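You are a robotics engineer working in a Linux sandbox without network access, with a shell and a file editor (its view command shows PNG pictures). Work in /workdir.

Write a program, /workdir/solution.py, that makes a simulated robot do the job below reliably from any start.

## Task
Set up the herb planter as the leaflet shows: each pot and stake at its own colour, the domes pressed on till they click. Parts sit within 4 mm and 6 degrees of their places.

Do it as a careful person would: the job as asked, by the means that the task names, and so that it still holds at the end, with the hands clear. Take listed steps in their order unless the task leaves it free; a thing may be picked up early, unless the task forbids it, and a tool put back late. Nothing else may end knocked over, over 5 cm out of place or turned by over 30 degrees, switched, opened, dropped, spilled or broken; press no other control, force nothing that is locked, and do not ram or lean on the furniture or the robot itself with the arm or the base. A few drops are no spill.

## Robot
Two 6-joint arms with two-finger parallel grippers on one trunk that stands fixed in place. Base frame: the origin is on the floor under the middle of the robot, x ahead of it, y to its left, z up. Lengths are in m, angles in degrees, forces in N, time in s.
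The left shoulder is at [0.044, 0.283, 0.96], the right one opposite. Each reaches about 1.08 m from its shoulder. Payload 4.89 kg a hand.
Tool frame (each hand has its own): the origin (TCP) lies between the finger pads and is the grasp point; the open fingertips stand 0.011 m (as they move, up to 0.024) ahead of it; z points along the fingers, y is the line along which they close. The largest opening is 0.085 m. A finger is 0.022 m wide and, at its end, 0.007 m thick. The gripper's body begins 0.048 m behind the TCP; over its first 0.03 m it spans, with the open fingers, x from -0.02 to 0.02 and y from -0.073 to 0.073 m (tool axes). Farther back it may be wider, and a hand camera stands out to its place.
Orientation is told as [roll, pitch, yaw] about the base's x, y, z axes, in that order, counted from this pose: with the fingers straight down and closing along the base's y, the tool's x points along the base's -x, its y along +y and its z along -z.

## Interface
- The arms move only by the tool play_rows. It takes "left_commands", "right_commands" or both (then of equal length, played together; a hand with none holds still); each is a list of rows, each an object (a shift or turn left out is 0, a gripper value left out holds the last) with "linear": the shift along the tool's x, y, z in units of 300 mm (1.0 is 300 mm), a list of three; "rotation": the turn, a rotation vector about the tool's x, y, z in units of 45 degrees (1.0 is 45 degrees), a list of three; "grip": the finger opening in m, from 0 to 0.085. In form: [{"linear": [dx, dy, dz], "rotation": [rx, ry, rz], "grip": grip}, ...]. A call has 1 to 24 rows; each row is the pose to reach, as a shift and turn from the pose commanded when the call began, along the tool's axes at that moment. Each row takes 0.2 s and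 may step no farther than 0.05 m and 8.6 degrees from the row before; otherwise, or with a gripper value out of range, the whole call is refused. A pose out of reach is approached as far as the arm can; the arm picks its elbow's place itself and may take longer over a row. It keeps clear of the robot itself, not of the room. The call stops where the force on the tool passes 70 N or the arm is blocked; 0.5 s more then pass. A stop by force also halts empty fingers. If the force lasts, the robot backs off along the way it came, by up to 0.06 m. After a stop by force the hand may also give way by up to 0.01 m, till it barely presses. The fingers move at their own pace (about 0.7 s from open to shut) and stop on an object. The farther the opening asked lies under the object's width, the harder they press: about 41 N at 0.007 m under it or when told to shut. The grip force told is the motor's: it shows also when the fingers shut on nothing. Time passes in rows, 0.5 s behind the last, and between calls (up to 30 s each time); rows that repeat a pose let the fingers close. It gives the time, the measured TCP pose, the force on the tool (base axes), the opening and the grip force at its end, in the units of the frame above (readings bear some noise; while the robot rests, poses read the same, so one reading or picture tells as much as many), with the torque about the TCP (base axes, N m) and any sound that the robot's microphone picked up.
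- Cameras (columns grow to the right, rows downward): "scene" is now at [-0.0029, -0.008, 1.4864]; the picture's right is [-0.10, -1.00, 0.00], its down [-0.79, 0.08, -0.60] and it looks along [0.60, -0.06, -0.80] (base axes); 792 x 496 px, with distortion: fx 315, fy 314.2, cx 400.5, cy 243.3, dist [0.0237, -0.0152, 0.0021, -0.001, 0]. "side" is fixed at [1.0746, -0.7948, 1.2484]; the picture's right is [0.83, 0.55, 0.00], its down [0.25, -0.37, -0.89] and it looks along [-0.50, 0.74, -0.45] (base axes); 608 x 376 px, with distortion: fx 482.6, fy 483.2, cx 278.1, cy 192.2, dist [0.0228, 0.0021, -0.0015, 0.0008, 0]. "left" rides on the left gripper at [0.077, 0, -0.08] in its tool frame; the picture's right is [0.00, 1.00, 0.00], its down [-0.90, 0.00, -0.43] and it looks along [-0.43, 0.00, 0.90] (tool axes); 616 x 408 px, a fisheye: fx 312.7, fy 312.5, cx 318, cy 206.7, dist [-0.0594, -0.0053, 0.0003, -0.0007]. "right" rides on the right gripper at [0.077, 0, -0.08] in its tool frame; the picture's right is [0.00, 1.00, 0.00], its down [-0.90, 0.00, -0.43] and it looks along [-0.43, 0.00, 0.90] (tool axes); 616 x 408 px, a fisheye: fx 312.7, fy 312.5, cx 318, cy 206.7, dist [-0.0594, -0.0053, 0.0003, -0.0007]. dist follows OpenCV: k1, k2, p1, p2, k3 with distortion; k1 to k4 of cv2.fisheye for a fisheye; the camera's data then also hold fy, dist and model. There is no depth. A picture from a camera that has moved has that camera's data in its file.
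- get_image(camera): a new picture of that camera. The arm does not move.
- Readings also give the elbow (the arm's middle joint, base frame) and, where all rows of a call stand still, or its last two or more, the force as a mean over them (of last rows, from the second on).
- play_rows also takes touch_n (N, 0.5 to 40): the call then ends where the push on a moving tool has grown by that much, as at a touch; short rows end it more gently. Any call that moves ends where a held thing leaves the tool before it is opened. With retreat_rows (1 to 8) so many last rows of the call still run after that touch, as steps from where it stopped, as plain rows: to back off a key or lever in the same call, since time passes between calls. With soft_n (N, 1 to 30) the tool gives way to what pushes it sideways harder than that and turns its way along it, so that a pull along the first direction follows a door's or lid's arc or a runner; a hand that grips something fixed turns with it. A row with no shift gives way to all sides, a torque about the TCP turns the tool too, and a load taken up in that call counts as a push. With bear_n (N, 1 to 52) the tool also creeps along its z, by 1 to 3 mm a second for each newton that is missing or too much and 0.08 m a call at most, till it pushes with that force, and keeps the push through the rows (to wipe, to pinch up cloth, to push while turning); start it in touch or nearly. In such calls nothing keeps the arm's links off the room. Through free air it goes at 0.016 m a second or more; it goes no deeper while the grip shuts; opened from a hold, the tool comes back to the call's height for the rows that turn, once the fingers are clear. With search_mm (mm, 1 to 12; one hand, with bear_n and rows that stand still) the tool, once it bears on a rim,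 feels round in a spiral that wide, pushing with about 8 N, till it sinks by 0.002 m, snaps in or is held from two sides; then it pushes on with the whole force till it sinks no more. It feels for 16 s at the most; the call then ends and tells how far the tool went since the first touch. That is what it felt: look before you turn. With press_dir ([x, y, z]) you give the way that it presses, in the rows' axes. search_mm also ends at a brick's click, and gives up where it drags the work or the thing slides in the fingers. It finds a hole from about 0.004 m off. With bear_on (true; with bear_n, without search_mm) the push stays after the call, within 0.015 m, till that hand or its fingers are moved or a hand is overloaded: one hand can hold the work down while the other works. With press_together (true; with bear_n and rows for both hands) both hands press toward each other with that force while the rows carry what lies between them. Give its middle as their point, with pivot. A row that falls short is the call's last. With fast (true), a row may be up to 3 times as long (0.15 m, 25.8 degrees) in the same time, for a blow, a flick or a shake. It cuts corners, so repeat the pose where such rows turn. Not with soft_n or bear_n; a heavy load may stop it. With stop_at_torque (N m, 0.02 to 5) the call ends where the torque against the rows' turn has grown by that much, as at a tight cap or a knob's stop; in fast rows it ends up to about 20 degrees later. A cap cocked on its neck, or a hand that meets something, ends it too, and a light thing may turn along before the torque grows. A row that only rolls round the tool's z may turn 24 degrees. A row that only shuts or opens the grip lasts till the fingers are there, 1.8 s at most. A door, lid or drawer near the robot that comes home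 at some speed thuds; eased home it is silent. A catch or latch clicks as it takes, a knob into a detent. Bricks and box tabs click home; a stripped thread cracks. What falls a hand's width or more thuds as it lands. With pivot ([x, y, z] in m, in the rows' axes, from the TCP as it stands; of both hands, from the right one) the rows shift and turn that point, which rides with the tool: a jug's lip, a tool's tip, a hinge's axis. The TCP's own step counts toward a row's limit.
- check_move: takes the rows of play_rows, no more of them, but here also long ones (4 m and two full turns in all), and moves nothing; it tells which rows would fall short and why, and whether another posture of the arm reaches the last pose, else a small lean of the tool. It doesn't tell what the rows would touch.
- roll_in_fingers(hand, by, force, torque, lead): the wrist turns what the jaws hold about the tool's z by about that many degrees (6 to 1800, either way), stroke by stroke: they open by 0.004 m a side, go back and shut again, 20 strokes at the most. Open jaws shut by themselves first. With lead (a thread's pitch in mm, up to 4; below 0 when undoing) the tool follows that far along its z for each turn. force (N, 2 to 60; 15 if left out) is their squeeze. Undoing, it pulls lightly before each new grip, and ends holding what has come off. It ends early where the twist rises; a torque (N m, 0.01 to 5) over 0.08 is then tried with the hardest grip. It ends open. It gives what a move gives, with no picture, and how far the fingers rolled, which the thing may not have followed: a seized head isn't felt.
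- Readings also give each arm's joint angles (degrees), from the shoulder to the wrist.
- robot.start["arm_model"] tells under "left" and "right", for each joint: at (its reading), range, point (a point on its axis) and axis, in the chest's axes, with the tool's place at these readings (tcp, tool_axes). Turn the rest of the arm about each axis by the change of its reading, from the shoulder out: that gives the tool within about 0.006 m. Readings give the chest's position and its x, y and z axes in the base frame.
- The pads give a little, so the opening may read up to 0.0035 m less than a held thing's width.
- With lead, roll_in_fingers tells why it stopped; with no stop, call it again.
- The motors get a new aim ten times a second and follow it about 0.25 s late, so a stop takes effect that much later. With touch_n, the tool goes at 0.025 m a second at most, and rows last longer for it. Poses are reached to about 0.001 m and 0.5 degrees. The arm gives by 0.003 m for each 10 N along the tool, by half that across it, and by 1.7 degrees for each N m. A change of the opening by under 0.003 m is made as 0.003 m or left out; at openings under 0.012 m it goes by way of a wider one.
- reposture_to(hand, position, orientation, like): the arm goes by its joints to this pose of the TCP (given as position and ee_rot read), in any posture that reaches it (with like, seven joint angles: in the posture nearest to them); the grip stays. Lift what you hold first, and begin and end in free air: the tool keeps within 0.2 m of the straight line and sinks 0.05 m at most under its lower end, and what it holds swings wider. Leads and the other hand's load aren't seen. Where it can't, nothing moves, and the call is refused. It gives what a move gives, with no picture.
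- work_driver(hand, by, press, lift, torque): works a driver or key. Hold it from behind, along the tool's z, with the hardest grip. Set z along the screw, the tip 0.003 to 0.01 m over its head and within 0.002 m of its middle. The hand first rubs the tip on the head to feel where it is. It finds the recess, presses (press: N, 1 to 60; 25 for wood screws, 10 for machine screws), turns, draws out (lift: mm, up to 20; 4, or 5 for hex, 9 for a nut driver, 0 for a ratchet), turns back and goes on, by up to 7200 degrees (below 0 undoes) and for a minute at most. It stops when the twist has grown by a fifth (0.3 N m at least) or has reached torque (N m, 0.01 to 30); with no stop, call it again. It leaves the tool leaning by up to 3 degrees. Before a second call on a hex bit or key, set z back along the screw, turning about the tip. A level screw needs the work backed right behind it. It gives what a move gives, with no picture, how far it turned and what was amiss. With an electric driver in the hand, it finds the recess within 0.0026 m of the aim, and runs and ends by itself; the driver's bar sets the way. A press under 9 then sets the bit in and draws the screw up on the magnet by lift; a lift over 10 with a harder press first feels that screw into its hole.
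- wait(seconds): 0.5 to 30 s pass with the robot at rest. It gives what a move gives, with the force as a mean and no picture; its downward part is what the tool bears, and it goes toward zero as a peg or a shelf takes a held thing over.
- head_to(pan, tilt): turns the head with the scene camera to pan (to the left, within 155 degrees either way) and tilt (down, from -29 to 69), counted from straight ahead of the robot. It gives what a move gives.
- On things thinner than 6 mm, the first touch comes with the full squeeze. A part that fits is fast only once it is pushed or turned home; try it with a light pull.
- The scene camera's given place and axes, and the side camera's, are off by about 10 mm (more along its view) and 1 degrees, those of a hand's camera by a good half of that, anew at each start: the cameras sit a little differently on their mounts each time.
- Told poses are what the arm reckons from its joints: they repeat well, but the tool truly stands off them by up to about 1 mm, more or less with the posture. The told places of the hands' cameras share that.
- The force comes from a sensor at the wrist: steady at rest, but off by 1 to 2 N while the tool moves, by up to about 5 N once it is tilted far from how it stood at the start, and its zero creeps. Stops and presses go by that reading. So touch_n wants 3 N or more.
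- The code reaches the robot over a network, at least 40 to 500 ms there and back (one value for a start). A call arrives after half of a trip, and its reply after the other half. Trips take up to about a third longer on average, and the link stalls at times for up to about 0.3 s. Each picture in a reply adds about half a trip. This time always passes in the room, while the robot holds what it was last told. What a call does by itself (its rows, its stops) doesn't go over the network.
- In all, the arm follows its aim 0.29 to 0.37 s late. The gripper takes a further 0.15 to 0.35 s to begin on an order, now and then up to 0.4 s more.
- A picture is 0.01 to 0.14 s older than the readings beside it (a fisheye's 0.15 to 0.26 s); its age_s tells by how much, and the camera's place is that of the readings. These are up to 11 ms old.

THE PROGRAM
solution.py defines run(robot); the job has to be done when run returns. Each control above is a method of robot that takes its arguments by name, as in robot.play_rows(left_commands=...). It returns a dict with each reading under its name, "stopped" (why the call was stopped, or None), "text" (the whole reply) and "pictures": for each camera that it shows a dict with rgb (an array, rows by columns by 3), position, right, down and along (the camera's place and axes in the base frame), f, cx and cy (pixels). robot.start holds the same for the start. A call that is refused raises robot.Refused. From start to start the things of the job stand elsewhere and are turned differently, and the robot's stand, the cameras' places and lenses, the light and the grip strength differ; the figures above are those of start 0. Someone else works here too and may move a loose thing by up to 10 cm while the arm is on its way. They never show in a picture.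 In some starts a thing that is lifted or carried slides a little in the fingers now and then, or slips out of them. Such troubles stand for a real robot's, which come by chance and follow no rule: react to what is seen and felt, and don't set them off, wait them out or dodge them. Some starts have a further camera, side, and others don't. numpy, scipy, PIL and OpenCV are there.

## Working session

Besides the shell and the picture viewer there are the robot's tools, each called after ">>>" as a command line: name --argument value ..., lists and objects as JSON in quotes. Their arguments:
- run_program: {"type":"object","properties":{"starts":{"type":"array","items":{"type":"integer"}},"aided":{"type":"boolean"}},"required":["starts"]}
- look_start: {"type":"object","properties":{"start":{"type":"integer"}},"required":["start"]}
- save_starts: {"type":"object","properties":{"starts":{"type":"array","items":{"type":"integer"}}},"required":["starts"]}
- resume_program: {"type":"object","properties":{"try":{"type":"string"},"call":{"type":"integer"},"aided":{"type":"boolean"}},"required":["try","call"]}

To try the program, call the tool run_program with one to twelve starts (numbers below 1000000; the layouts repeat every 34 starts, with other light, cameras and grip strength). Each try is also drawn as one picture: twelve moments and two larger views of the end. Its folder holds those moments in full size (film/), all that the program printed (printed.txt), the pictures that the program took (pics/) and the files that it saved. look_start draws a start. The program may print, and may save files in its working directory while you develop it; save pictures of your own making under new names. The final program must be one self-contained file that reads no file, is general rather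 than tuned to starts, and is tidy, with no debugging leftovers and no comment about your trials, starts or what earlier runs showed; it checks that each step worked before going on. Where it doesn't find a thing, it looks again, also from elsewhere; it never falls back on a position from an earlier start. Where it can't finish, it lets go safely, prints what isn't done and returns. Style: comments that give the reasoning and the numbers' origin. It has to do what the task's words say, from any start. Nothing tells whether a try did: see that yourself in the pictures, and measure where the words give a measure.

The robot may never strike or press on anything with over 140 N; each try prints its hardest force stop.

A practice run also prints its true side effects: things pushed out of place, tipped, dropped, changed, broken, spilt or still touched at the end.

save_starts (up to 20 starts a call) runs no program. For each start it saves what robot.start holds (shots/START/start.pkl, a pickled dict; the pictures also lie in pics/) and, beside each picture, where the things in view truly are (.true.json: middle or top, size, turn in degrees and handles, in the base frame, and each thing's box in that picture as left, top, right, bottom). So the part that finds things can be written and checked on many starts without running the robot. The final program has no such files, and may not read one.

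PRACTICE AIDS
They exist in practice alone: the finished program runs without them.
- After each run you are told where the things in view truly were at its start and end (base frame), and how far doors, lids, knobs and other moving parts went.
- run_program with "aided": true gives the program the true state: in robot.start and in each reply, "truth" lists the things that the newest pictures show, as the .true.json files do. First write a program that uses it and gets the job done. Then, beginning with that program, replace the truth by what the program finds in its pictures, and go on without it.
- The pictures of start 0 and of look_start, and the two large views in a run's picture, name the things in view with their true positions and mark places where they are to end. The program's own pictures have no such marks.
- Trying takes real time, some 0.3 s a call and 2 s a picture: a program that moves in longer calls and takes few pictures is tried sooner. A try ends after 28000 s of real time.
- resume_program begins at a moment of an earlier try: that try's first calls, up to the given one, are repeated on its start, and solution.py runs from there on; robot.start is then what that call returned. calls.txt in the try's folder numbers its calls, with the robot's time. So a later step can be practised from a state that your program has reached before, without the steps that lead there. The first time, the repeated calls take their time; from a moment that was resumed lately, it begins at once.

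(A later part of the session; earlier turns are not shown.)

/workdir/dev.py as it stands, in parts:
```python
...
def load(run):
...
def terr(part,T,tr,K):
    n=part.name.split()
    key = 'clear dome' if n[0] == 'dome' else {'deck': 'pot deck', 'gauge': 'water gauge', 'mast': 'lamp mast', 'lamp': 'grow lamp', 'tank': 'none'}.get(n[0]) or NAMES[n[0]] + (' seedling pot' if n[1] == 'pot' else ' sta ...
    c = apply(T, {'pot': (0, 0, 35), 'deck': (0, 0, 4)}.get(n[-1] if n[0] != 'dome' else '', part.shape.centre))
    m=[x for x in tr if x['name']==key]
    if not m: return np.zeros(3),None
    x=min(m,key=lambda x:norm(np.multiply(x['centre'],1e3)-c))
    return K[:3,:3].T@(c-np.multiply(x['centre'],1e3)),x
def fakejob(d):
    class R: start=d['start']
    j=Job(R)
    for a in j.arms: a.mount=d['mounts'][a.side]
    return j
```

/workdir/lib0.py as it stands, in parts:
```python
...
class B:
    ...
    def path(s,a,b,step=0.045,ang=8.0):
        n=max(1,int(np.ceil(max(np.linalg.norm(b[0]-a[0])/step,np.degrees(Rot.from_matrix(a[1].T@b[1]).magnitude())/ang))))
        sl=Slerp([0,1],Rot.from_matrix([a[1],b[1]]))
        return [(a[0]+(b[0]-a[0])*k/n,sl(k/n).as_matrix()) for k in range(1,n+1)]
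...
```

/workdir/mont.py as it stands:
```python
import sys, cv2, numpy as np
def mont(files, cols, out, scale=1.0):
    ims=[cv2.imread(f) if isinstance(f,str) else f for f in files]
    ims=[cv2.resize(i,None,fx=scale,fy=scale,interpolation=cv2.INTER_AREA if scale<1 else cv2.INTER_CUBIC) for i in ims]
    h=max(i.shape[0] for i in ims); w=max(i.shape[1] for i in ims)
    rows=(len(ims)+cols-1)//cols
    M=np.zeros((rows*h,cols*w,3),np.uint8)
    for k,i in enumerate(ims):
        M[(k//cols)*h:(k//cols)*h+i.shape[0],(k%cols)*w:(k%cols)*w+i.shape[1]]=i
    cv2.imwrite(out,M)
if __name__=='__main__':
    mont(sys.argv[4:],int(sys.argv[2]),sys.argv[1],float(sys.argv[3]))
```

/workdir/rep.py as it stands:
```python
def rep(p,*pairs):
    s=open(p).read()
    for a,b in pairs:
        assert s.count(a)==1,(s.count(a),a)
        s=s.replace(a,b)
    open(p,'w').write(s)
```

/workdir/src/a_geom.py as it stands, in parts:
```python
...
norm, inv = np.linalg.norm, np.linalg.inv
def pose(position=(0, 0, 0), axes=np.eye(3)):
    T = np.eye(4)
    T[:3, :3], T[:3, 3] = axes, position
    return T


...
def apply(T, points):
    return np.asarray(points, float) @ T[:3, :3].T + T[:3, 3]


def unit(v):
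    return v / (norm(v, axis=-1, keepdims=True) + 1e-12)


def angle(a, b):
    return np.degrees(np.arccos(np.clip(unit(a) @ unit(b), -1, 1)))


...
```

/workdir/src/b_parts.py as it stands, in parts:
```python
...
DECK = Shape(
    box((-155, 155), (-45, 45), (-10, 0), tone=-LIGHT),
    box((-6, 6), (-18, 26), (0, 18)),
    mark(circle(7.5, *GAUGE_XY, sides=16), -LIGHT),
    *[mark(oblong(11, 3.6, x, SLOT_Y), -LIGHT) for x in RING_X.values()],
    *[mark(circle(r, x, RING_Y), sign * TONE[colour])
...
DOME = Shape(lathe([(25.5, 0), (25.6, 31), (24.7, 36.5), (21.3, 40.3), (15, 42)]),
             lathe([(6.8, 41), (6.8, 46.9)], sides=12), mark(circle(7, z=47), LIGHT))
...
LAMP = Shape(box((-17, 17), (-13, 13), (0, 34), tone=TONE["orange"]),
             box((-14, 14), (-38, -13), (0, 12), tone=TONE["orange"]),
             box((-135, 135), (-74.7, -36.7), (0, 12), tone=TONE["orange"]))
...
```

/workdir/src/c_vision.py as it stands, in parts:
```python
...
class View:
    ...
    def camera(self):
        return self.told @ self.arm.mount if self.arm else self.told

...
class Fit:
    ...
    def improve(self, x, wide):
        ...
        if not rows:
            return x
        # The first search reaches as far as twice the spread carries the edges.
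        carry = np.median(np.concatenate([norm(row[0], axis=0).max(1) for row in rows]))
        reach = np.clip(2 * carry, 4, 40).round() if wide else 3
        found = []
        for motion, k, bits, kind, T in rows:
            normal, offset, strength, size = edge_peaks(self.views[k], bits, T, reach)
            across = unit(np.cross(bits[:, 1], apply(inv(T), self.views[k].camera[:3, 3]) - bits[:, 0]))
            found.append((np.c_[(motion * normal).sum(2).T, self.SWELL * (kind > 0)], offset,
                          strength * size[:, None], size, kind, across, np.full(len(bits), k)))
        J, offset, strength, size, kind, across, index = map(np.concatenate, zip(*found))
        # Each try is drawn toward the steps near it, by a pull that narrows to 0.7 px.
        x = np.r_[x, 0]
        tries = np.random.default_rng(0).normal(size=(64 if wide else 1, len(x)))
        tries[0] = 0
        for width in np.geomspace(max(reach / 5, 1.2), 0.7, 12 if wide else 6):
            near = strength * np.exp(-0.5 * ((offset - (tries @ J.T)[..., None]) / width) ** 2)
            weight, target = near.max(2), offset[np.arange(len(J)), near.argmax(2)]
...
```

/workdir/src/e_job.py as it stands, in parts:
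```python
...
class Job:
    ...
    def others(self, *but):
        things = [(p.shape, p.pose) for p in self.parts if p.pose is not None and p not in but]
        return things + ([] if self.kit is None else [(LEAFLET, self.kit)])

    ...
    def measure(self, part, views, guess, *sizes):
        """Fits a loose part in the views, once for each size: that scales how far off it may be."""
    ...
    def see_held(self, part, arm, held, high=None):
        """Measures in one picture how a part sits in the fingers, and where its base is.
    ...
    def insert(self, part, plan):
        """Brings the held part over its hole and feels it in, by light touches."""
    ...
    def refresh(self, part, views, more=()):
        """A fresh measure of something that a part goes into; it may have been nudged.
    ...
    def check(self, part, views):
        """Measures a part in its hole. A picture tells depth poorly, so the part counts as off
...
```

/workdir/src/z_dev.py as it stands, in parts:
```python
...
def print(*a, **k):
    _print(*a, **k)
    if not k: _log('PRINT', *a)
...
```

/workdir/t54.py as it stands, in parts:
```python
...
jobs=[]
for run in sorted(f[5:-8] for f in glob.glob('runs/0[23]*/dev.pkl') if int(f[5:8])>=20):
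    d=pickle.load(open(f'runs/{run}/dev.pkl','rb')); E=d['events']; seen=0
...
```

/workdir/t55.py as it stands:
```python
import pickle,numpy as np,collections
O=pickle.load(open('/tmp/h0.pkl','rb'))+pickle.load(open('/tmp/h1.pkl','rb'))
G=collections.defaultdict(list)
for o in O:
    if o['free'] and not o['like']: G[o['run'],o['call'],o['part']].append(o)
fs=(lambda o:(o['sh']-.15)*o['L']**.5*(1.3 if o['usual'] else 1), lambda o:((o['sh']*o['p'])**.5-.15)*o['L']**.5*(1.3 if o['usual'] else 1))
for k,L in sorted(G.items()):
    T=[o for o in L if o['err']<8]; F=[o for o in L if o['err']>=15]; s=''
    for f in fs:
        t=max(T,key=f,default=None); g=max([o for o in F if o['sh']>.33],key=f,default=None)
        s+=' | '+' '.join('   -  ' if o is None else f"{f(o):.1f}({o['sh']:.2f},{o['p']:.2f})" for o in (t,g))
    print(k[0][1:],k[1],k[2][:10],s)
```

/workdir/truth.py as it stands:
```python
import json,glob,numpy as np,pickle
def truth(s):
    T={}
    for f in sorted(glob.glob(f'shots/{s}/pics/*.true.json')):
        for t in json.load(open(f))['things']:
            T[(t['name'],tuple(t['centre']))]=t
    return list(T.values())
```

View /workdir/v/a.png

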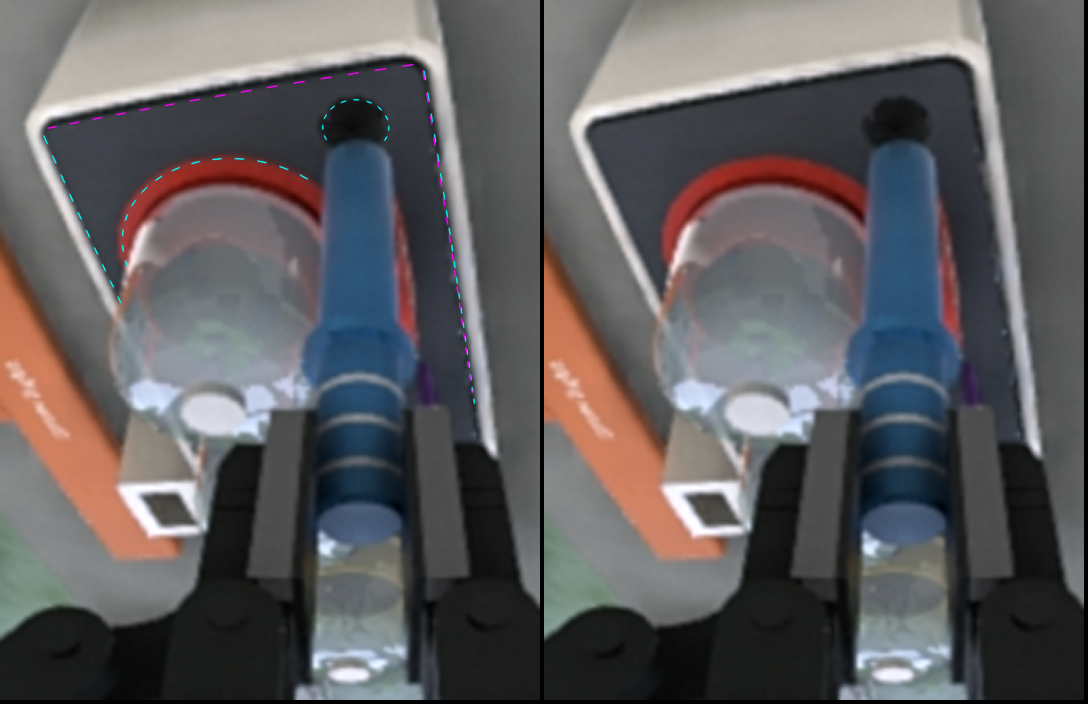

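```bash
cd /workdir; cat > t59.py <<'EOF'
# every refresh of the deck, with creases weighted differently
import dev,sys
from t31 import *
src0=dev.src
V={}
for w in (1,.5,.25):
    g={}; exec(compile(src0.replace("strength * size[:, None], size, kind,","strength * (size * np.where(kind, 1, %s))[:, None], size, kind,"%w),'s','exec'),g); V[w]=g['Fit']
out=[]
runs=sorted(f[5:-8] for f in glob.glob('runs/0[23]*/dev.pkl') if int(f[5:8]) in (27,30,31))
for run in runs[int(sys.argv[1])::2]:
    d=load(run); j=fakejob(d); P={p.name:p for p in j.parts}; E=d['events']; last=-1
    j.kit=[e for e in E if e['what']=='plan'][0]['poses']['tank']
    for i,e in enumerate(E):
        if e['what']!='base' or e['part']!='deck' or e['shot']==last: continue
        last=e['shot']
        for n,T in e['poses'].items(): P[n].pose=T
        more=[(P[E[i-1]['part']].shape,E[i-1]['pose'])] if E[i-1]['what']=='held' else []
        vs=d['v'][e['views']]; tr=d['shots'][e['shot']]['truth']; r={}
        for w,F in V.items():
            f=F(vs,DECK,e['guess'],np.array((0.7,0.7,0.2,0.05,0.05,0.2)),e['guess'],j.others(P['deck'])+more)
            r[w]=(f.share,f.quality,(inv(e['guess'])@f.pose)[:2,3],terr(P['deck'],f.pose,tr,e['K'])[0][:2])
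        out.append((run,e['call'],E[i-1]['part'],r))
pickle.dump(out,open(f'/tmp/r{sys.argv[1]}.pkl','wb'))
EOF
export OMP_NUM_THREADS=1; (timeout 570 python t59.py 0 & timeout 570 python t59.py 1; wait); python - <<'EOF'
import pickle,numpy as np
np.set_printoptions(precision=2,suppress=True,linewidth=200)
O=pickle.load(open('/tmp/r0.pkl','rb'))+pickle.load(open('/tmp/r1.pkl','rb')); print(len(O))
for w in (1,.5,.25):
    sh=np.array([o[3][w][0] for o in O]); d=np.array([o[3][w][2] for o in O]); e=np.array([o[3][w][3] for o in O])
    print(w,'share',np.percentile(sh,[0,1,5,50]),'n<.45',(sh<.45).sum(),'|d|',np.percentile(np.linalg.norm(d,axis=1),[50,90,99,100]),'err',np.sqrt((e**2).mean(0)),np.percentile(np.linalg.norm(e,axis=1),[90,99,100]))
for o in O:
    if min(v[0] for v in o[3].values())<.42: print(o[:3],*[(round(v[0],2),v[2],v[3]) for v in o[3].values()])
EOF
```

```text
1016
1 share [0.18 0.33 0.46 0.66] n<.45 42 |d| [0.27 0.72 1.76 2.48] err [0.71 0.75] [1.59 2.66 3.12]
0.5 share [0.33 0.44 0.52 0.67] n<.45 11 |d| [0.27 0.67 1.42 2.  ] err [0.69 0.66] [1.45 2.21 2.65]
0.25 share [0.37 0.47 0.53 0.67] n<.45 7 |d| [0.28 0.73 1.3  1.98] err [0.68 0.63] [1.4  2.11 2.55]
('027_start2', 303, 'purple stake') (np.float64(0.41), array([ 0.64, -0.22]), array([ 0.82, -1.68])) (np.float64(0.66), array([0.61, 1.36]), array([ 0.8, -0.1])) (np.float64(0.65), array([0.57, 1.12]), array([ 0.76, -0.34]))
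('027_start2', 308, 'purple stake') (np.float64(0.41), array([-0.03, -0.1 ]), array([ 0.79, -1.77])) (np.float64(0.68), array([-0.2 ,  1.61]), array([ 0.62, -0.07])) (np.float64(0.62), array([-0.25,  0.96]), array([ 0.57, -0.72]))
('027_start2', 347, 'red stake') (np.float64(0.4), array([-0.28, -0.  ]), array([ 0.55, -1.71])) (np.float64(0.47), array([-0.32,  0.17]), array([ 0.51, -1.54])) (np.float64(0.51), array([-0.37,  0.48]), array([ 0.46, -1.23]))
('027_start2', 354, 'red stake') (np.float64(0.41), array([ 0.32, -0.13]), array([ 0.87, -1.85])) (np.float64(0.43), array([ 0.32, -0.03]), array([ 0.87, -1.74])) (np.float64(0.48), array([0.31, 0.24]), array([ 0.85, -1.48]))
('030_start119', 177, 'dome for the green pot') (np.float64(0.28), array([-0.27, -1.26]), array([ 0.71, -1.34])) (np.float64(0.52), array([-0.11, -0.16]), array([ 0.87, -0.23])) (np.float64(0.53), array([-0.1 , -0.15]), array([ 0.89, -0.22]))
('030_start121', 173, 'dome for the green pot') (np.float64(0.36), array([-0.77, -1.54]), array([-0.68, -1.54])) (np.float64(0.56), array([-0.16, -0.05]), array([-0.07, -0.05])) (np.float64(0.48), array([-0.14, -0.11]), array([-0.05, -0.12]))
('031_start5', 220, 'dome for the yellow pot') (np.float64(0.22), array([-0.33, -1.39]), array([-1.95, -2.14])) (np.float64(0.33), array([-0.28, -1.09]), array([-1.89, -1.84])) (np.float64(0.45), array([0.12, 0.42]), array([-1.49, -0.34]))
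('031_start5', 383, 'gauge') (np.float64(0.18), array([ 0.24, -1.08]), array([-0.93, -1.37])) (np.float64(0.63), array([ 0.09, -0.32]), array([-1.09, -0.62])) (np.float64(0.66), array([-0.02, -0.24]), array([-1.19, -0.54]))
('031_start5', 414, 'gauge') (np.float64(0.38), array([-1.05, -0.17]), array([-0.84, -1.85])) (np.float64(0.39), array([-0.91, -0.11]), array([-0.7 , -1.78])) (np.float64(0.43), array([-0.86,  0.16]), array([-0.65, -1.52]))
('027_start10', 173, 'dome for the green pot') (np.float64(0.41), array([-1.14, -1.28]), array([-0.93, -1.36])) (np.float64(0.51), array([-0.72, -0.56]), array([-0.5 , -0.64])) (np.float64(0.54), array([-0.71, -0.58]), array([-0.49, -0.67]))
('027_start21', 361, 'gauge') (np.float64(0.4), array([ 0.74, -1.16]), array([ 1.27, -0.3 ])) (np.float64(0.6), array([-0.56, -0.62]), array([-0.02,  0.24])) (np.float64(0.63), array([-0.52, -0.54]), array([0.02, 0.32]))
('027_start21', 365, 'gauge') (np.float64(0.4), array([ 0.12, -0.21]), array([ 1.39, -0.5 ])) (np.float64(0.44), array([ 0.09, -0.07]), array([ 1.36, -0.37])) (np.float64(0.5), array([-0.16,  0.1 ]), array([ 1.11, -0.19]))
('027_start8', 345, 'gauge') (np.float64(0.37), array([ 0.85, -1.08]), array([ 0.87, -0.11])) (np.float64(0.63), array([-0.68, -0.4 ]), array([-0.66,  0.58])) (np.float64(0.62), array([-0.64, -0.37]), array([-0.62,  0.61]))
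('027_start8', 349, 'gauge') (np.float64(0.37), array([ 0.35, -0.18]), array([ 1.22, -0.3 ])) (np.float64(0.38), array([ 0.24, -0.12]), array([ 1.12, -0.23])) (np.float64(0.61), array([-1. ,  0.5]), array([-0.12,  0.4 ]))
('030_start112', 173, 'dome for the green pot') (np.float64(0.32), array([-1.3 , -1.74]), array([-1.07, -2.56])) (np.float64(0.61), array([-0.16, -0.18]), array([ 0.08, -1.  ])) (np.float64(0.48), array([-0.17, -0.46]), array([ 0.07, -1.28]))
('030_start112', 179, 'dome for the green pot') (np.float64(0.31), array([-1.03, -1.4 ]), array([-0.8 , -2.22])) (np.float64(0.52), array([-0.14, -0.14]), array([ 0.09, -0.97])) (np.float64(0.51), array([-0.16, -0.11]), array([ 0.07, -0.94]))
('030_start118', 173, 'dome for the green pot') (np.float64(0.32), array([-1.33, -2.1 ]), array([-1.47, -1.54])) (np.float64(0.5), array([ 0.12, -0.77]), array([-0.02, -0.22])) (np.float64(0.51), array([ 0.11, -0.89]), array([-0.03, -0.34]))
('030_start118', 178, 'dome for the green pot') (np.float64(0.34), array([-1.2 , -1.67]), array([-1.34, -1.12])) (np.float64(0.54), array([-0.1 , -0.84]), array([-0.23, -0.29])) (np.float64(0.53), array([-0.1 , -0.86]), array([-0.24, -0.31]))
('030_start120', 329, 'gauge') (np.float64(0.37), array([ 0.08, -0.55]), array([-0.37, -1.49])) (np.float64(0.37), array([ 0.07, -0.48]), array([-0.38, -1.43])) (np.float64(0.37), array([ 0.07, -0.44]), array([-0.38, -1.39]))
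('030_start120', 335, 'gauge') (np.float64(0.41), array([-0.11,  0.51]), array([-0.48, -0.98])) (np.float64(0.41), array([-0.11,  0.51]), array([-0.48, -0.98])) (np.float64(0.41), array([-0.11,  0.51]), array([-0.48, -0.98]))
('030_start122', 180, 'dome for the green pot') (np.float64(0.32), array([-0.55, -1.35]), array([-0.54, -1.07])) (np.float64(0.57), array([-0.27, -0.2 ]), array([-0.26,  0.07])) (np.float64(0.58), array([-0.27, -0.2 ]), array([-0.26,  0.08]))
('031_start107', 222, 'dome for the purple pot') (np.float64(0.39), array([-0.25, -1.41]), array([-1.05, -1.97])) (np.float64(0.54), array([0.17, 0.08]), array([-0.63, -0.48])) (np.float64(0.54), array([0.18, 0.05]), array([-0.62, -0.52]))
('031_start107', 328, 'red stake') (np.float64(0.39), array([-0.17, -0.29]), array([-0.78, -1.75])) (np.float64(0.46), array([-0.22, -0.08]), array([-0.84, -1.54])) (np.float64(0.54), array([-0.25,  0.28]), array([-0.87, -1.19]))
('031_start107', 334, 'red stake') (np.float64(0.37), array([ 0.06, -0.25]), array([-0.73, -2.  ])) (np.float64(0.45), array([-0.07,  0.  ]), array([-0.86, -1.75])) (np.float64(0.5), array([-0.11,  0.23]), array([-0.9 , -1.53]))
('031_start107', 354, 'red stake') (np.float64(0.38), array([-0.08, -0.16]), array([-0.84, -1.97])) (np.float64(0.4), array([-0.06, -0.06]), array([-0.83, -1.87])) (np.float64(0.48), array([-0.05,  0.3 ]), array([-0.81, -1.51]))
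('031_start116', 427, 'gauge') (np.float64(0.23), array([ 0.64, -1.16]), array([ 0.74, -2.03])) (np.float64(0.64), array([-0.13, -0.58]), array([-0.02, -1.45])) (np.float64(0.7), array([-0.43, -0.51]), array([-0.33, -1.38]))
('031_start116', 433, 'gauge') (np.float64(0.34), array([ 0.72, -0.89]), array([ 0.83, -1.76])) (np.float64(0.6), array([ 0.14, -0.67]), array([ 0.25, -1.54])) (np.float64(0.68), array([-0.16, -0.66]), array([-0.06, -1.53]))
('031_start27', 326, 'purple stake') (np.float64(0.42), array([0.19, 0.21]), array([ 0.06, -2.66])) (np.float64(0.45), array([0.15, 0.4 ]), array([ 0.02, -2.48])) (np.float64(0.6), array([0.03, 1.14]), array([-0.11, -1.74]))
('031_start27', 336, 'red stake') (np.float64(0.27), array([-0.23, -0.25]), array([-0.17, -2.91])) (np.float64(0.54), array([-0.18,  1.09]), array([-0.12, -1.57])) (np.float64(0.55), array([-0.18,  1.13]), array([-0.13, -1.54]))
('031_start27', 340, 'red stake') (np.float64(0.25), array([-0.19, -0.27]), array([-0.13, -2.93])) (np.float64(0.51), array([-0.4 ,  0.69]), array([-0.34, -1.97])) (np.float64(0.54), array([-0.37,  0.97]), array([-0.31, -1.69]))
('031_start27', 350, 'red stake') (np.float64(0.31), array([-0.09, -0.46]), array([-0.03, -3.12])) (np.float64(0.59), array([-0.04,  0.92]), array([ 0.01, -1.75])) (np.float64(0.6), array([-0.03,  0.97]), array([ 0.03, -1.69]))
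```

```bash
cd /workdir; cat > t60.py <<'EOF'
# hover, held, check and mast fits, with creases weighted differently
import dev,sys
from t31 import *
src0=dev.src; G=Job.measure.__globals__; V={}
for w in (1,.33):
    g={}; exec(compile(src0.replace("strength * size[:, None], size, kind,","strength * (size * np.where(kind, 1, %s))[:, None], size, kind,"%w),'s','exec'),g); V[w]=g['Fit']
out=[]
runs=sorted(f[5:-8] for f in glob.glob('runs/0[23]*/dev.pkl') if int(f[5:8]) in (27,30,31))
for run in runs[int(sys.argv[1])::2]:
    d=load(run); j=fakejob(d); P={p.name:p for p in j.parts}; E=d['events']
    first=[e for e in E if e['what']=='plan'][0]; j.kit=first['poses']['tank']; j.board=first['board']; j.holders=[first['poses'][p.name] for p in j.parts if p.holder and first['poses'][p.name] is not None]
    for i,e in enumerate(E):
        k=e['what']; part=P[e['part']]
        if not (k in('hover','hover2','held') or k=='base' and e['part']=='mast' or k=='check' and len(e['views'])==1) or -1 in e['views']: continue
        for n,T in e['poses'].items(): P[n].pose=T
        vs=d['v'][e['views']]; tr=d['shots'][e['shot']]['truth']; r={}
        for w,F in V.items():
            G['Fit']=F; got=[]; G['note']=lambda what,p,f=None,*a: got.append(f)
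            for n,T in e['poses'].items(): P[n].pose=T
            if k.startswith('hover'): f=j.measure(part,vs,e['guess'],.4 if k=='hover' else .3)
            if k=='held':
                class A: tool=e['tool']; look=lambda: vs[0]
                j.refresh=lambda *a:True
                try: j.see_held(part,A,e['held'],e['high'])
                except Trouble: pass
                del j.refresh; f=got[0]
            if k=='base': j.refresh(part,vs,[(LAMP,E[i-1]['pose'])] if E[i-1]['what']=='held' else []); f=got[-1]
            if k=='check': j.check(part,vs); f=got[0]
            er,x=terr(part,f.pose,tr,e['K']); r[w]=(f.share,er,abs(angle(f.pose[:3,2],Z)-x['tilt']) if x else 0)
        if norm(r[1][1])<8 and x: out.append((run,e['call'],k,'dome' if part.shape is DOME else part.name.split()[-1],r))
    pickle.dump(out,open(f'/tmp/r{sys.argv[1]}.pkl','wb'))
EOF
export OMP_NUM_THREADS=1; (timeout 570 python t60.py 0 & timeout 570 python t60.py 1; wait); python - <<'EOF'
import pickle,numpy as np,collections
np.set_printoptions(precision=2,suppress=True,linewidth=200,floatmode='fixed')
O=pickle.load(open('/tmp/r0.pkl','rb'))+pickle.load(open('/tmp/r1.pkl','rb')); print(len(O)); G=collections.defaultdict(list)
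for o in O: G[o[2],o[3]].append(o[4])
for k,L in sorted(G.items()):
    print(f'{k[0]:6} {k[1]:5} {len(L):3}',*[f"| sh {np.percentile([r[w][0] for r in L],[0,50])} rms {np.sqrt(np.mean([r[w][1]**2 for r in L],0))} max {max(np.linalg.norm(r[w][1]) for r in L):.1f} t {np.sqrt(np.mean([min(r[w][2],9)**2 for r in L])):.2f}" for w in (1,.33)])
EOF
```

```text
2513
base   mast  116 | sh [0.00 0.50] rms [0.86 0.99 1.10] max 4.0 t 0.41 | sh [0.00 0.50] rms [0.83 0.96 1.10] max 4.0 t 0.42
check  deck   37 | sh [0.71 0.80] rms [0.65 0.53 0.62] max 2.0 t 0.08 | sh [0.72 0.80] rms [0.66 0.53 0.60] max 2.0 t 0.08
check  dome  153 | sh [0.47 0.64] rms [0.65 0.69 0.70] max 2.2 t 0.39 | sh [0.47 0.63] rms [0.63 0.67 0.68] max 2.3 t 0.38
check  gauge  34 | sh [0.55 0.64] rms [1.14 0.43 0.56] max 3.0 t 0.55 | sh [0.55 0.64] rms [1.10 0.43 0.56] max 3.1 t 0.58
check  lamp   32 | sh [0.55 0.68] rms [1.00 1.05 1.67] max 3.3 t 1.01 | sh [0.58 0.70] rms [1.13 1.04 1.87] max 3.5 t 0.88
check  mast   32 | sh [0.63 0.70] rms [0.76 1.18 1.00] max 4.1 t 0.38 | sh [0.63 0.70] rms [0.76 1.17 0.99] max 4.1 t 0.38
check  pot   143 | sh [0.60 0.70] rms [0.60 0.44 0.48] max 1.7 t 0.17 | sh [0.60 0.70] rms [0.61 0.43 0.49] max 1.7 t 0.19
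check  stake 136 | sh [0.54 0.64] rms [0.65 0.65 0.55] max 2.6 t 0.46 | sh [0.55 0.64] rms [0.65 0.65 0.56] max 2.6 t 0.46
held   deck   46 | sh [0.69 0.72] rms [0.59 0.57 0.77] max 3.1 t 0.33 | sh [0.69 0.72] rms [0.59 0.57 0.77] max 3.1 t 0.33
held   dome  141 | sh [0.34 0.51] rms [0.60 0.49 0.70] max 2.2 t 0.64 | sh [0.34 0.51] rms [0.60 0.48 0.73] max 2.3 t 0.61
held   gauge  43 | sh [0.41 0.58] rms [1.14 0.63 1.25] max 3.8 t 0.83 | sh [0.46 0.59] rms [1.13 0.62 1.26] max 3.7 t 0.76
held   lamp   34 | sh [0.49 0.62] rms [0.90 0.89 1.25] max 3.2 t 0.71 | sh [0.51 0.62] rms [0.85 0.90 1.32] max 3.2 t 0.74
held   mast   40 | sh [0.50 0.64] rms [0.62 1.40 1.02] max 4.0 t 0.48 | sh [0.50 0.64] rms [0.62 1.40 1.02] max 4.0 t 0.48
held   pot   143 | sh [0.35 0.53] rms [0.67 0.52 0.62] max 2.6 t 0.46 | sh [0.36 0.54] rms [0.65 0.51 0.59] max 2.5 t 0.46
held   stake 237 | sh [0.35 0.52] rms [0.52 0.69 1.04] max 5.0 t 0.74 | sh [0.40 0.53] rms [0.52 0.70 1.01] max 4.1 t 0.80
hover  deck   38 | sh [0.69 0.72] rms [0.64 0.48 0.68] max 1.9 t 0.08 | sh [0.69 0.72] rms [0.64 0.49 0.66] max 1.9 t 0.09
hover  dome  150 | sh [0.41 0.54] rms [0.70 0.71 1.15] max 5.8 t 0.68 | sh [0.41 0.54] rms [0.68 0.70 1.08] max 6.2 t 0.72
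hover  gauge  35 | sh [0.41 0.55] rms [0.70 0.66 1.17] max 3.2 t 0.20 | sh [0.45 0.57] rms [0.65 0.71 1.25] max 3.4 t 0.20
hover  lamp   32 | sh [0.53 0.59] rms [1.47 0.96 1.10] max 3.6 t 1.15 | sh [0.53 0.60] rms [1.36 0.95 1.12] max 3.4 t 1.21
hover  mast   36 | sh [0.41 0.57] rms [0.76 0.60 1.47] max 3.2 t 0.09 | sh [0.41 0.57] rms [0.76 0.60 1.47] max 3.2 t 0.09
hover  pot   145 | sh [0.58 0.68] rms [0.61 0.53 0.49] max 2.0 t 0.27 | sh [0.59 0.69] rms [0.61 0.49 0.45] max 1.9 t 0.32
hover  stake 137 | sh [0.46 0.57] rms [0.60 0.48 0.75] max 2.5 t 0.21 | sh [0.46 0.58] rms [0.60 0.48 0.77] max 2.5 t 0.21
hover2 deck   38 | sh [0.60 0.71] rms [0.56 0.44 0.67] max 2.2 t 0.08 | sh [0.60 0.72] rms [0.56 0.44 0.67] max 2.2 t 0.08
hover2 dome  150 | sh [0.30 0.44] rms [0.63 0.60 0.73] max 2.4 t 0.53 | sh [0.30 0.44] rms [0.63 0.60 0.79] max 2.4 t 0.50
hover2 gauge  35 | sh [0.43 0.56] rms [0.82 0.58 0.99] max 3.2 t 0.20 | sh [0.44 0.57] rms [0.82 0.59 0.93] max 3.3 t 0.21
hover2 lamp   32 | sh [0.43 0.55] rms [0.75 0.66 0.96] max 2.8 t 1.15 | sh [0.45 0.57] rms [0.79 0.71 0.91] max 2.5 t 1.11
hover2 mast   36 | sh [0.44 0.57] rms [0.74 0.58 0.91] max 2.6 t 0.15 | sh [0.44 0.57] rms [0.74 0.59 0.90] max 2.5 t 0.15
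hover2 pot   145 | sh [0.40 0.61] rms [0.59 0.56 0.51] max 2.3 t 0.26 | sh [0.40 0.61] rms [0.58 0.55 0.51] max 2.2 t 0.27
hover2 stake 137 | sh [0.27 0.54] rms [0.69 0.54 0.67] max 3.4 t 0.21 | sh [0.31 0.55] rms [0.66 0.56 0.65] max 3.0 t 0.21
```

```bash
cd /workdir; cat > /tmp/e4.py <<'EOF'
import sys; sys.path.insert(0,'/workdir')
from rep import rep
rep('src/c_vision.py',
('''            across = unit(np.cross(bits[:, 1], apply(inv(T), self.views[k].camera[:3, 3]) - bits[:, 0]))
''','''            strength[kind == 0] /= 3  # else a strong step beside a faint crease draws it over
            across = unit(np.cross(bits[:, 1], apply(inv(T), self.views[k].camera[:3, 3]) - bits[:, 0]))
'''))
EOF
python /tmp/e4.py; export OMP_NUM_THREADS=1; (timeout 560 python t52.py 0 & timeout 560 python t52.py 1; wait); python t53.py | sed -n '/^sqrt$/,/^sqrt,/p;/true/p'
```

```text
no true 027_start31 dome for the red pot
sqrt
    dome 231 [(0.1, '23_start9'), (0.1, '24_start9'), (0.11, '23_start9'), (0.11, '23_start9')]
    mast 60 [(0.14, '31_start106'), (0.15, '23_start28'), (0.15, '23_start9'), (0.19, '31_start9')]
    lamp 55 [(0.21, '24_start26'), (0.24, '23_start14'), (0.27, '31_start116'), (0.29, '27_start4')]
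    stake 27 [(0.07, '31_start27'), (0.12, '30_start119'), (0.13, '27_start1'), (0.15, '27_start2')]
    pot 2 [(0.05, '23_start9'), (0.37, '27_start31')]
sqrt,/2
pot true w [0.14 0.26 0.42] score [0.26 0.28 0.42]
dome true w [0.21 0.25 0.31] score [0.1  0.17 0.28]
stake true w [0.15 0.22 0.35] score [0.07 0.1  0.56]
gauge true w [0.11 0.24 0.46] score [0.66 0.68 0.76]
mast true w [0.31 0.34 0.42] score [0.12 0.16 0.26]
lamp true w [0.36 0.46 0.56] score [0.74 0.8  0.84]
```

```bash
cd /workdir; export OMP_NUM_THREADS=1; (timeout 570 python t54.py 0 & timeout 570 python t54.py 1; wait); python t55.py | cut -d'|' -f1,2
```

```text
28
28
23_start15 111 green pot  | 5.8(0.52,0.39)    -   
23_start15 178 yellow pot  | 8.0(0.56,0.45)    -   
23_start9 134 yellow pot  | 7.1(0.62,0.51) 7.1(0.51,0.43) 
24_start17 126 yellow pot  | 12.4(0.73,0.67)    -   
24_start17 164 purple pot  | 10.0(0.62,0.57)    -   
24_start18 228 dome for t  | 5.4(0.46,0.39)    -   
24_start21 95 deck  | 29.8(0.72,0.69) 11.2(0.65,0.60) 
24_start21 149 yellow pot  | 7.8(0.56,0.46)    -   
24_start25 105 green pot  | 9.3(0.60,0.51)    -   
24_start26 151 red pot  | 11.6(0.71,0.61)    -   
24_start27 290 purple sta  | 3.4(0.54,0.42)    -   
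24_start9 132 yellow pot  | 10.6(0.67,0.57)    -   
27_start21 229 dome for t  | 3.7(0.36,0.31)    -   
27_start21 389 mast  | 9.0(0.57,0.48) 6.5(0.46,0.10) 
27_start30 164 dome for t  | 5.6(0.47,0.38)    -   
27_start31 228 dome for t  |    -      -   
30_start114 96 deck  | 29.3(0.72,0.70) 12.1(0.70,0.67) 
30_start114 174 yellow pot  | 12.0(0.72,0.60)    -   
30_start115 201 dome for t  | 5.8(0.66,0.55)    -   
30_start116 215 dome for t  | 5.0(0.43,0.37)    -   
30_start117 150 red pot  | 11.4(0.70,0.59)    -   
31_start111 241 dome for t  | 7.1(0.55,0.47)    -   
31_start15 311 purple sta  | 3.8(0.60,0.48) 1.5(0.33,0.27) 
31_start15 416 mast  | 10.4(0.61,0.49) 7.3(0.47,0.05) 
31_start21 160 red pot  | 11.0(0.68,0.55)    -   
31_start21 183 red pot  | 6.7(0.69,0.64)    -   
31_start5 96 deck  | 28.6(0.71,0.68) 11.1(0.65,0.62) 
31_start5 234 dome for t  | 4.5(0.41,0.36)    -   
```

```bash
cd /workdir; export OMP_NUM_THREADS=1; (timeout 570 python t7.py $(seq 0 2 33) > /tmp/p0 & timeout 570 python t7.py $(seq 1 2 33) > /tmp/p1; wait); sort -n /tmp/p0 /tmp/p1 | sed 's/dome f/d/g; s/green \|yellow\|purple\|red po\|red st//g' | cut -c1-220
```

```text
0 12s deck:r4/0 :r0/0 :r1/0 :r1/0 :r0/0 d:r0/0 d:r1/0 d:r1/0 d:r1/0 :r3/0 :r4/0 :r4/0 :r4/0 gauge:r12/15 mast:r17/45 lamp:l4/0
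1 10s deck:r4/0 :r0/0 :r1/0 :r1/0 :r0/0 d:r0/0 d:r1/0 d:r1/0 d:r1/0 :r6/0 :r4/0 :l8/0 :l7/0 gauge:r15/15 mast:r17/45 lamp:l9/15
2 11s deck:r4/0 :r0/0 :r1/0 :r1/0 :r0/0 d:r0/0 d:r2/0 d:r1/0 d:r1/0 :r3/0 :r4/0 :r6/0 :r4/0 gauge:r12/15 mast:r17/45 lamp:l4/0
3 13s deck:r4/0 :r0/0 :r1/0 :r1/0 :r0/0 d:r0/0 d:r1/0 d:r1/0 d:r1/0 :r3/0 :r4/0 :r6/0 :r4/0 gauge:r12/15 mast:r17/45 lamp:l4/0
4 15s deck:r4/0 :r1/0 :r1/0 :r1/0 :r0/0 d:r0/0 d:r1/0 d:r1/0 d:r1/0 :r3/0 :r4/0 :r6/0 :r4/0 gauge:r12/15 mast:r17/45 lamp:l13/0
5 11s deck:r4/0 :r0/0 :r1/0 :r1/0 :r0/0 d:r0/0 d:r1/0 d:r1/0 d:r3/0 :r3/0 :r4/0 :r6/0 :r4/0 gauge:r12/15 mast:r17/45 lamp:l4/0
6 21s deck:r4/0 :r1/0 :r1/0 :r1/0 :r0/0 d:r0/0 d:r1/0 d:r1/0 d:r1/0 :r3/0 :r4/0 :r6/0 :r4/0 gauge:r12/15 mast:r17/45 lamp:l4/0
7 10s deck:r4/0 :r0/0 :r1/0 :r1/0 :r0/0 d:r0/0 d:r1/0 d:r1/0 d:r1/0 :r3/0 :r4/0 :r6/0 :r4/0 gauge:r12/15 mast:r17/45 lamp:l4/0
8 10s deck:r4/0 :r0/0 :r1/0 :r1/0 :r0/0 d:r0/0 d:r1/0 d:r1/0 d:r1/0 :r3/0 :r4/0 :r6/0 :r4/0 gauge:r12/15 mast:r17/45 lamp:l4/0
9 10s deck:l7/0 :l6/0 :l6/0 :l10/15 :l3/0 d:l2/0 d:l1/0 d:l6/15 d:l0/0 :l13/0 :l13/0 :l11/0 :l13/0 gauge:l10/15 mast:l17/45 lamp:l16/15
10 10s deck:r4/0 :r1/0 :r1/0 :r1/0 :r0/0 d:r0/0 d:r1/0 d:r1/0 d:r1/0 :r3/0 :r4/0 :r6/0 :r4/0 gauge:r12/15 mast:r17/45 lamp:l4/0
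11 11s deck:r4/0 :r0/0 :r1/0 :r1/0 :r0/0 d:r0/0 d:r1/0 d:r1/0 d:r1/0 :r6/0 :r4/0 :l8/0 :l7/0 gauge:r15/15 mast:r17/45 lamp:l19/15
12 10s deck:r4/0 :r0/0 :r1/0 :r1/0 :r0/0 d:r0/0 d:r1/0 d:r1/0 d:r1/0 :r3/0 :r4/0 :r6/0 :r4/0 gauge:r12/15 mast:r17/45 lamp:l4/0
13 10s deck:l6/0 :l7/0 :l10/15 :l13/15 :l4/0 d:l2/0 d:l1/0 d:l5/15 d:l0/0 :l12/0 :l13/0 :l10/0 :l12/0 gauge:l10/15 mast:l17/45 lamp:l1/0
14 11s deck:r4/0 :r1/0 :r1/0 :r1/0 :r0/0 d:r0/0 d:r1/0 d:r1/0 d:r1/0 :r3/0 :r4/0 :r6/0 :r4/0 gauge:r12/15 mast:r17/45 lamp:l13/0
15 10s deck:r4/0 :r0/0 :r1/0 :r1/0 :r0/0 d:r0/0 d:r1/0 d:r1/0 d:r1/0 :r3/0 :r4/0 :r6/0 :r4/0 gauge:r12/15 mast:r17/45 lamp:l4/0
16 15s deck:r4/0 :r0/0 :r1/0 :r1/0 :r0/0 d:r0/0 d:r1/0 d:r1/0 d:r1/0 :r3/0 :r4/0 :r6/0 :r4/0 gauge:r12/15 mast:r17/45 lamp:l4/0
17 11s deck:r4/0 :r0/0 :r1/0 :r1/0 :r0/0 d:r0/0 d:r1/0 d:r1/0 d:r1/0 :r6/0 :r4/0 :l8/0 :l7/0 gauge:r15/15 mast:r17/45 lamp:l9/15
18 10s deck:r4/0 :r0/0 :r1/0 :r1/0 :r0/0 d:r0/0 d:r1/0 d:r1/0 d:r1/0 :r3/0 :r4/0 :r4/0 :r4/0 gauge:r12/15 mast:r17/45 lamp:l4/0
19 10s deck:r4/0 :r0/0 :r1/0 :r1/0 :r0/0 d:r0/0 d:r1/0 d:r1/0 d:r1/0 :r3/0 :r4/0 :r6/0 :r4/0 gauge:r12/15 mast:r17/45 lamp:l4/0
20 10s deck:r4/0 :r0/0 :r1/0 :r1/0 :r0/0 d:r0/0 d:r1/0 d:r1/0 d:r1/0 :r3/0 :r4/0 :r6/0 :r4/0 gauge:r12/15 mast:r17/45 lamp:l4/0
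21 10s deck:r4/0 :r0/0 :r1/0 :r1/0 :r0/0 d:r0/0 d:r1/0 d:r1/0 d:r1/0 :r3/0 :r4/0 :r6/0 :r4/0 gauge:r12/15 mast:r17/45 lamp:l4/0
22 10s deck:r4/0 :r0/0 :r1/0 :r1/0 :r0/0 d:r0/0 d:r3/0 d:r1/0 d:r1/0 :l8/0 :l6/0 :l5/0 :l8/0 gauge:r16/15 mast:r17/45 lamp:l5/0
23 10s deck:r4/0 :r0/0 :r1/0 :r1/0 :r0/0 d:r0/0 d:r1/0 d:r1/0 d:r1/0 :r3/0 :r4/0 :r6/0 :r4/0 gauge:r12/15 mast:r17/45 lamp:l4/0
24 11s deck:r4/0 :r0/0 :r2/0 :r1/0 :r0/0 d:r0/0 d:r1/0 d:r1/0 d:r1/0 :r3/0 :r4/0 :r4/0 :r4/0 gauge:r12/15 mast:r17/45 lamp:l4/0
25 10s deck:r4/0 :r0/0 :r1/0 :r1/0 :r0/0 d:r0/0 d:r1/0 d:r1/0 d:r1/0 :r3/0 :r4/0 :r6/0 :r4/0 gauge:r12/15 mast:r17/45 lamp:l4/0
26 11s deck:r4/0 :r0/0 :r1/0 :r1/0 :r0/0 d:r0/0 d:r1/0 d:r1/0 d:r1/0 :r3/0 :r4/0 :r6/0 :r4/0 gauge:r12/15 mast:r17/45 lamp:l14/0
27 11s deck:r4/0 :r0/0 :r1/0 :r1/0 :r0/0 d:r0/0 d:r1/0 d:r1/0 d:r1/0 :r3/0 :r4/0 :r6/0 :r4/0 gauge:r12/15 mast:r17/45 lamp:l4/0
28 10s deck:l6/0 :l6/0 :l6/0 :l10/15 :l4/0 d:l2/0 d:l1/0 d:l2/0 d:l0/0 :l12/0 :l13/0 :l10/0 :l12/0 gauge:l10/15 mast:l17/45 lamp:l1/0
29 11s deck:r4/0 :r0/0 :r1/0 :r1/0 :r0/0 d:r0/0 d:r1/0 d:r1/0 d:r1/0 :r3/0 :r4/0 :r6/0 :r4/0 gauge:r12/15 mast:r17/45 lamp:l13/0
30 10s deck:r4/0 :r0/0 :r1/0 :r1/0 :r0/0 d:r0/0 d:r1/0 d:r1/0 d:r1/0 :r3/0 :r4/0 :r6/0 :r4/0 gauge:r12/15 mast:r17/45 lamp:l4/0
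31 10s deck:r4/0 :r0/0 :r1/0 :r1/0 :r0/0 d:r0/0 d:r7/15 d:r1/0 d:r1/0 :l8/0 :l6/0 :l5/0 :l8/0 gauge:r16/15 mast:r17/45 lamp:l9/15
32 9s deck:r4/0 :r1/0 :r1/0 :r1/0 :r0/0 d:r0/0 d:r1/0 d:r1/0 d:r1/0 :r6/0 :r4/0 :l8/0 :l7/0 gauge:r15/15 mast:r17/45 lamp:l9/15
33 11s deck:r4/0 :r0/0 :r1/0 :r1/0 :r0/0 d:r0/0 d:r1/0 d:r1/0 d:r1/0 :r3/0 :r4/0 :r6/0 :r4/0 gauge:r12/15 mast:r17/45 lamp:l4/0
```

```bash
cd /workdir; python - <<'EOF'
import pickle,numpy as np,collections
O=pickle.load(open('/tmp/f0.pkl','rb'))+pickle.load(open('/tmp/f1.pkl','rb'))
G=collections.defaultdict(list)
for o in O: G[o['run'],o['part']].append(o)
for name,f in (('sqrt',lambda o:(o['q']*o['w'])**.5+o['score']/4),('cube',lambda o:(o['q']**2*o['w'])**(1/3)+o['score']/4),('mean',lambda o:(o['q']+o['w'])/2+o['score']/4),('mean/5',lambda o:(o['q']+o['w'])/2+o['score']/6),('min',lambda o:min(o['q'],2*o['w'])+o['score']/4)):
    M=collections.defaultdict(list)
    for (run,part),L in G.items():
        T=[f(o) for o in L if o['err']<6]; F=[f(o) for o in L if o['err']>15]
        k='dome' if part.startswith('dome') else part.split()[-1]
        if T and F: M[k].append(round(float(max(T)-max(F)),2))
    print(name,{k:sorted(v)[:3] for k,v in M.items()})
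for (run,part),L in G.items():
    if run in('031_start27','030_start119') and 'stake' in part and any(o['err']>15 for o in L): print(run,part,[(round(o['err']),round(o['q'],2),round(o['w'],2),o['score'],round(o['L']),o['at'].tolist()) for o in L])
EOF
```

```text
sqrt {'dome': [0.1, 0.1, 0.11], 'mast': [0.14, 0.15, 0.15], 'lamp': [0.21, 0.24, 0.27], 'stake': [0.07, 0.12, 0.13], 'pot': [0.05, 0.37]}
cube {'dome': [0.1, 0.11, 0.11], 'mast': [0.11, 0.12, 0.15], 'lamp': [0.19, 0.22, 0.25], 'stake': [0.11, 0.14, 0.15], 'pot': [0.04, 0.38]}
mean {'dome': [0.1, 0.1, 0.1], 'mast': [0.11, 0.13, 0.14], 'lamp': [0.2, 0.23, 0.26], 'stake': [0.1, 0.12, 0.14], 'pot': [0.04, 0.36]}
mean/5 {'dome': [0.08, 0.09, 0.1], 'mast': [0.1, 0.13, 0.15], 'lamp': [0.19, 0.22, 0.25], 'stake': [0.14, 0.16, 0.18], 'pot': [0.02, 0.35]}
min {'dome': [0.08, 0.1, 0.11], 'mast': [0.06, 0.16, 0.18], 'lamp': [0.13, 0.16, 0.19], 'stake': [0.12, 0.24, 0.26], 'pot': [0.02, 0.45]}
030_start119 yellow stake [(1, np.float64(0.67), np.float64(0.41), 0.85, 29, [-259.0, 167.0, 779.0]), (175, np.float64(0.28), np.float64(0.16), 0.67, 18, [-282.0, -5.0, 780.0])]
030_start119 purple stake [(249, np.float64(0.26), np.float64(0.08), 0.69, 22, [-291.0, 64.0, 781.0]), (1, np.float64(0.54), np.float64(0.28), 0.21, 30, [-259.0, 311.0, 779.0])]
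031_start27 purple stake [(252, np.float64(0.2), np.float64(0.12), 0.69, 15, [-296.0, 63.0, 778.0]), (1, np.float64(0.53), np.float64(0.22), 0.2, 21, [-259.0, 311.0, 779.0])]
```

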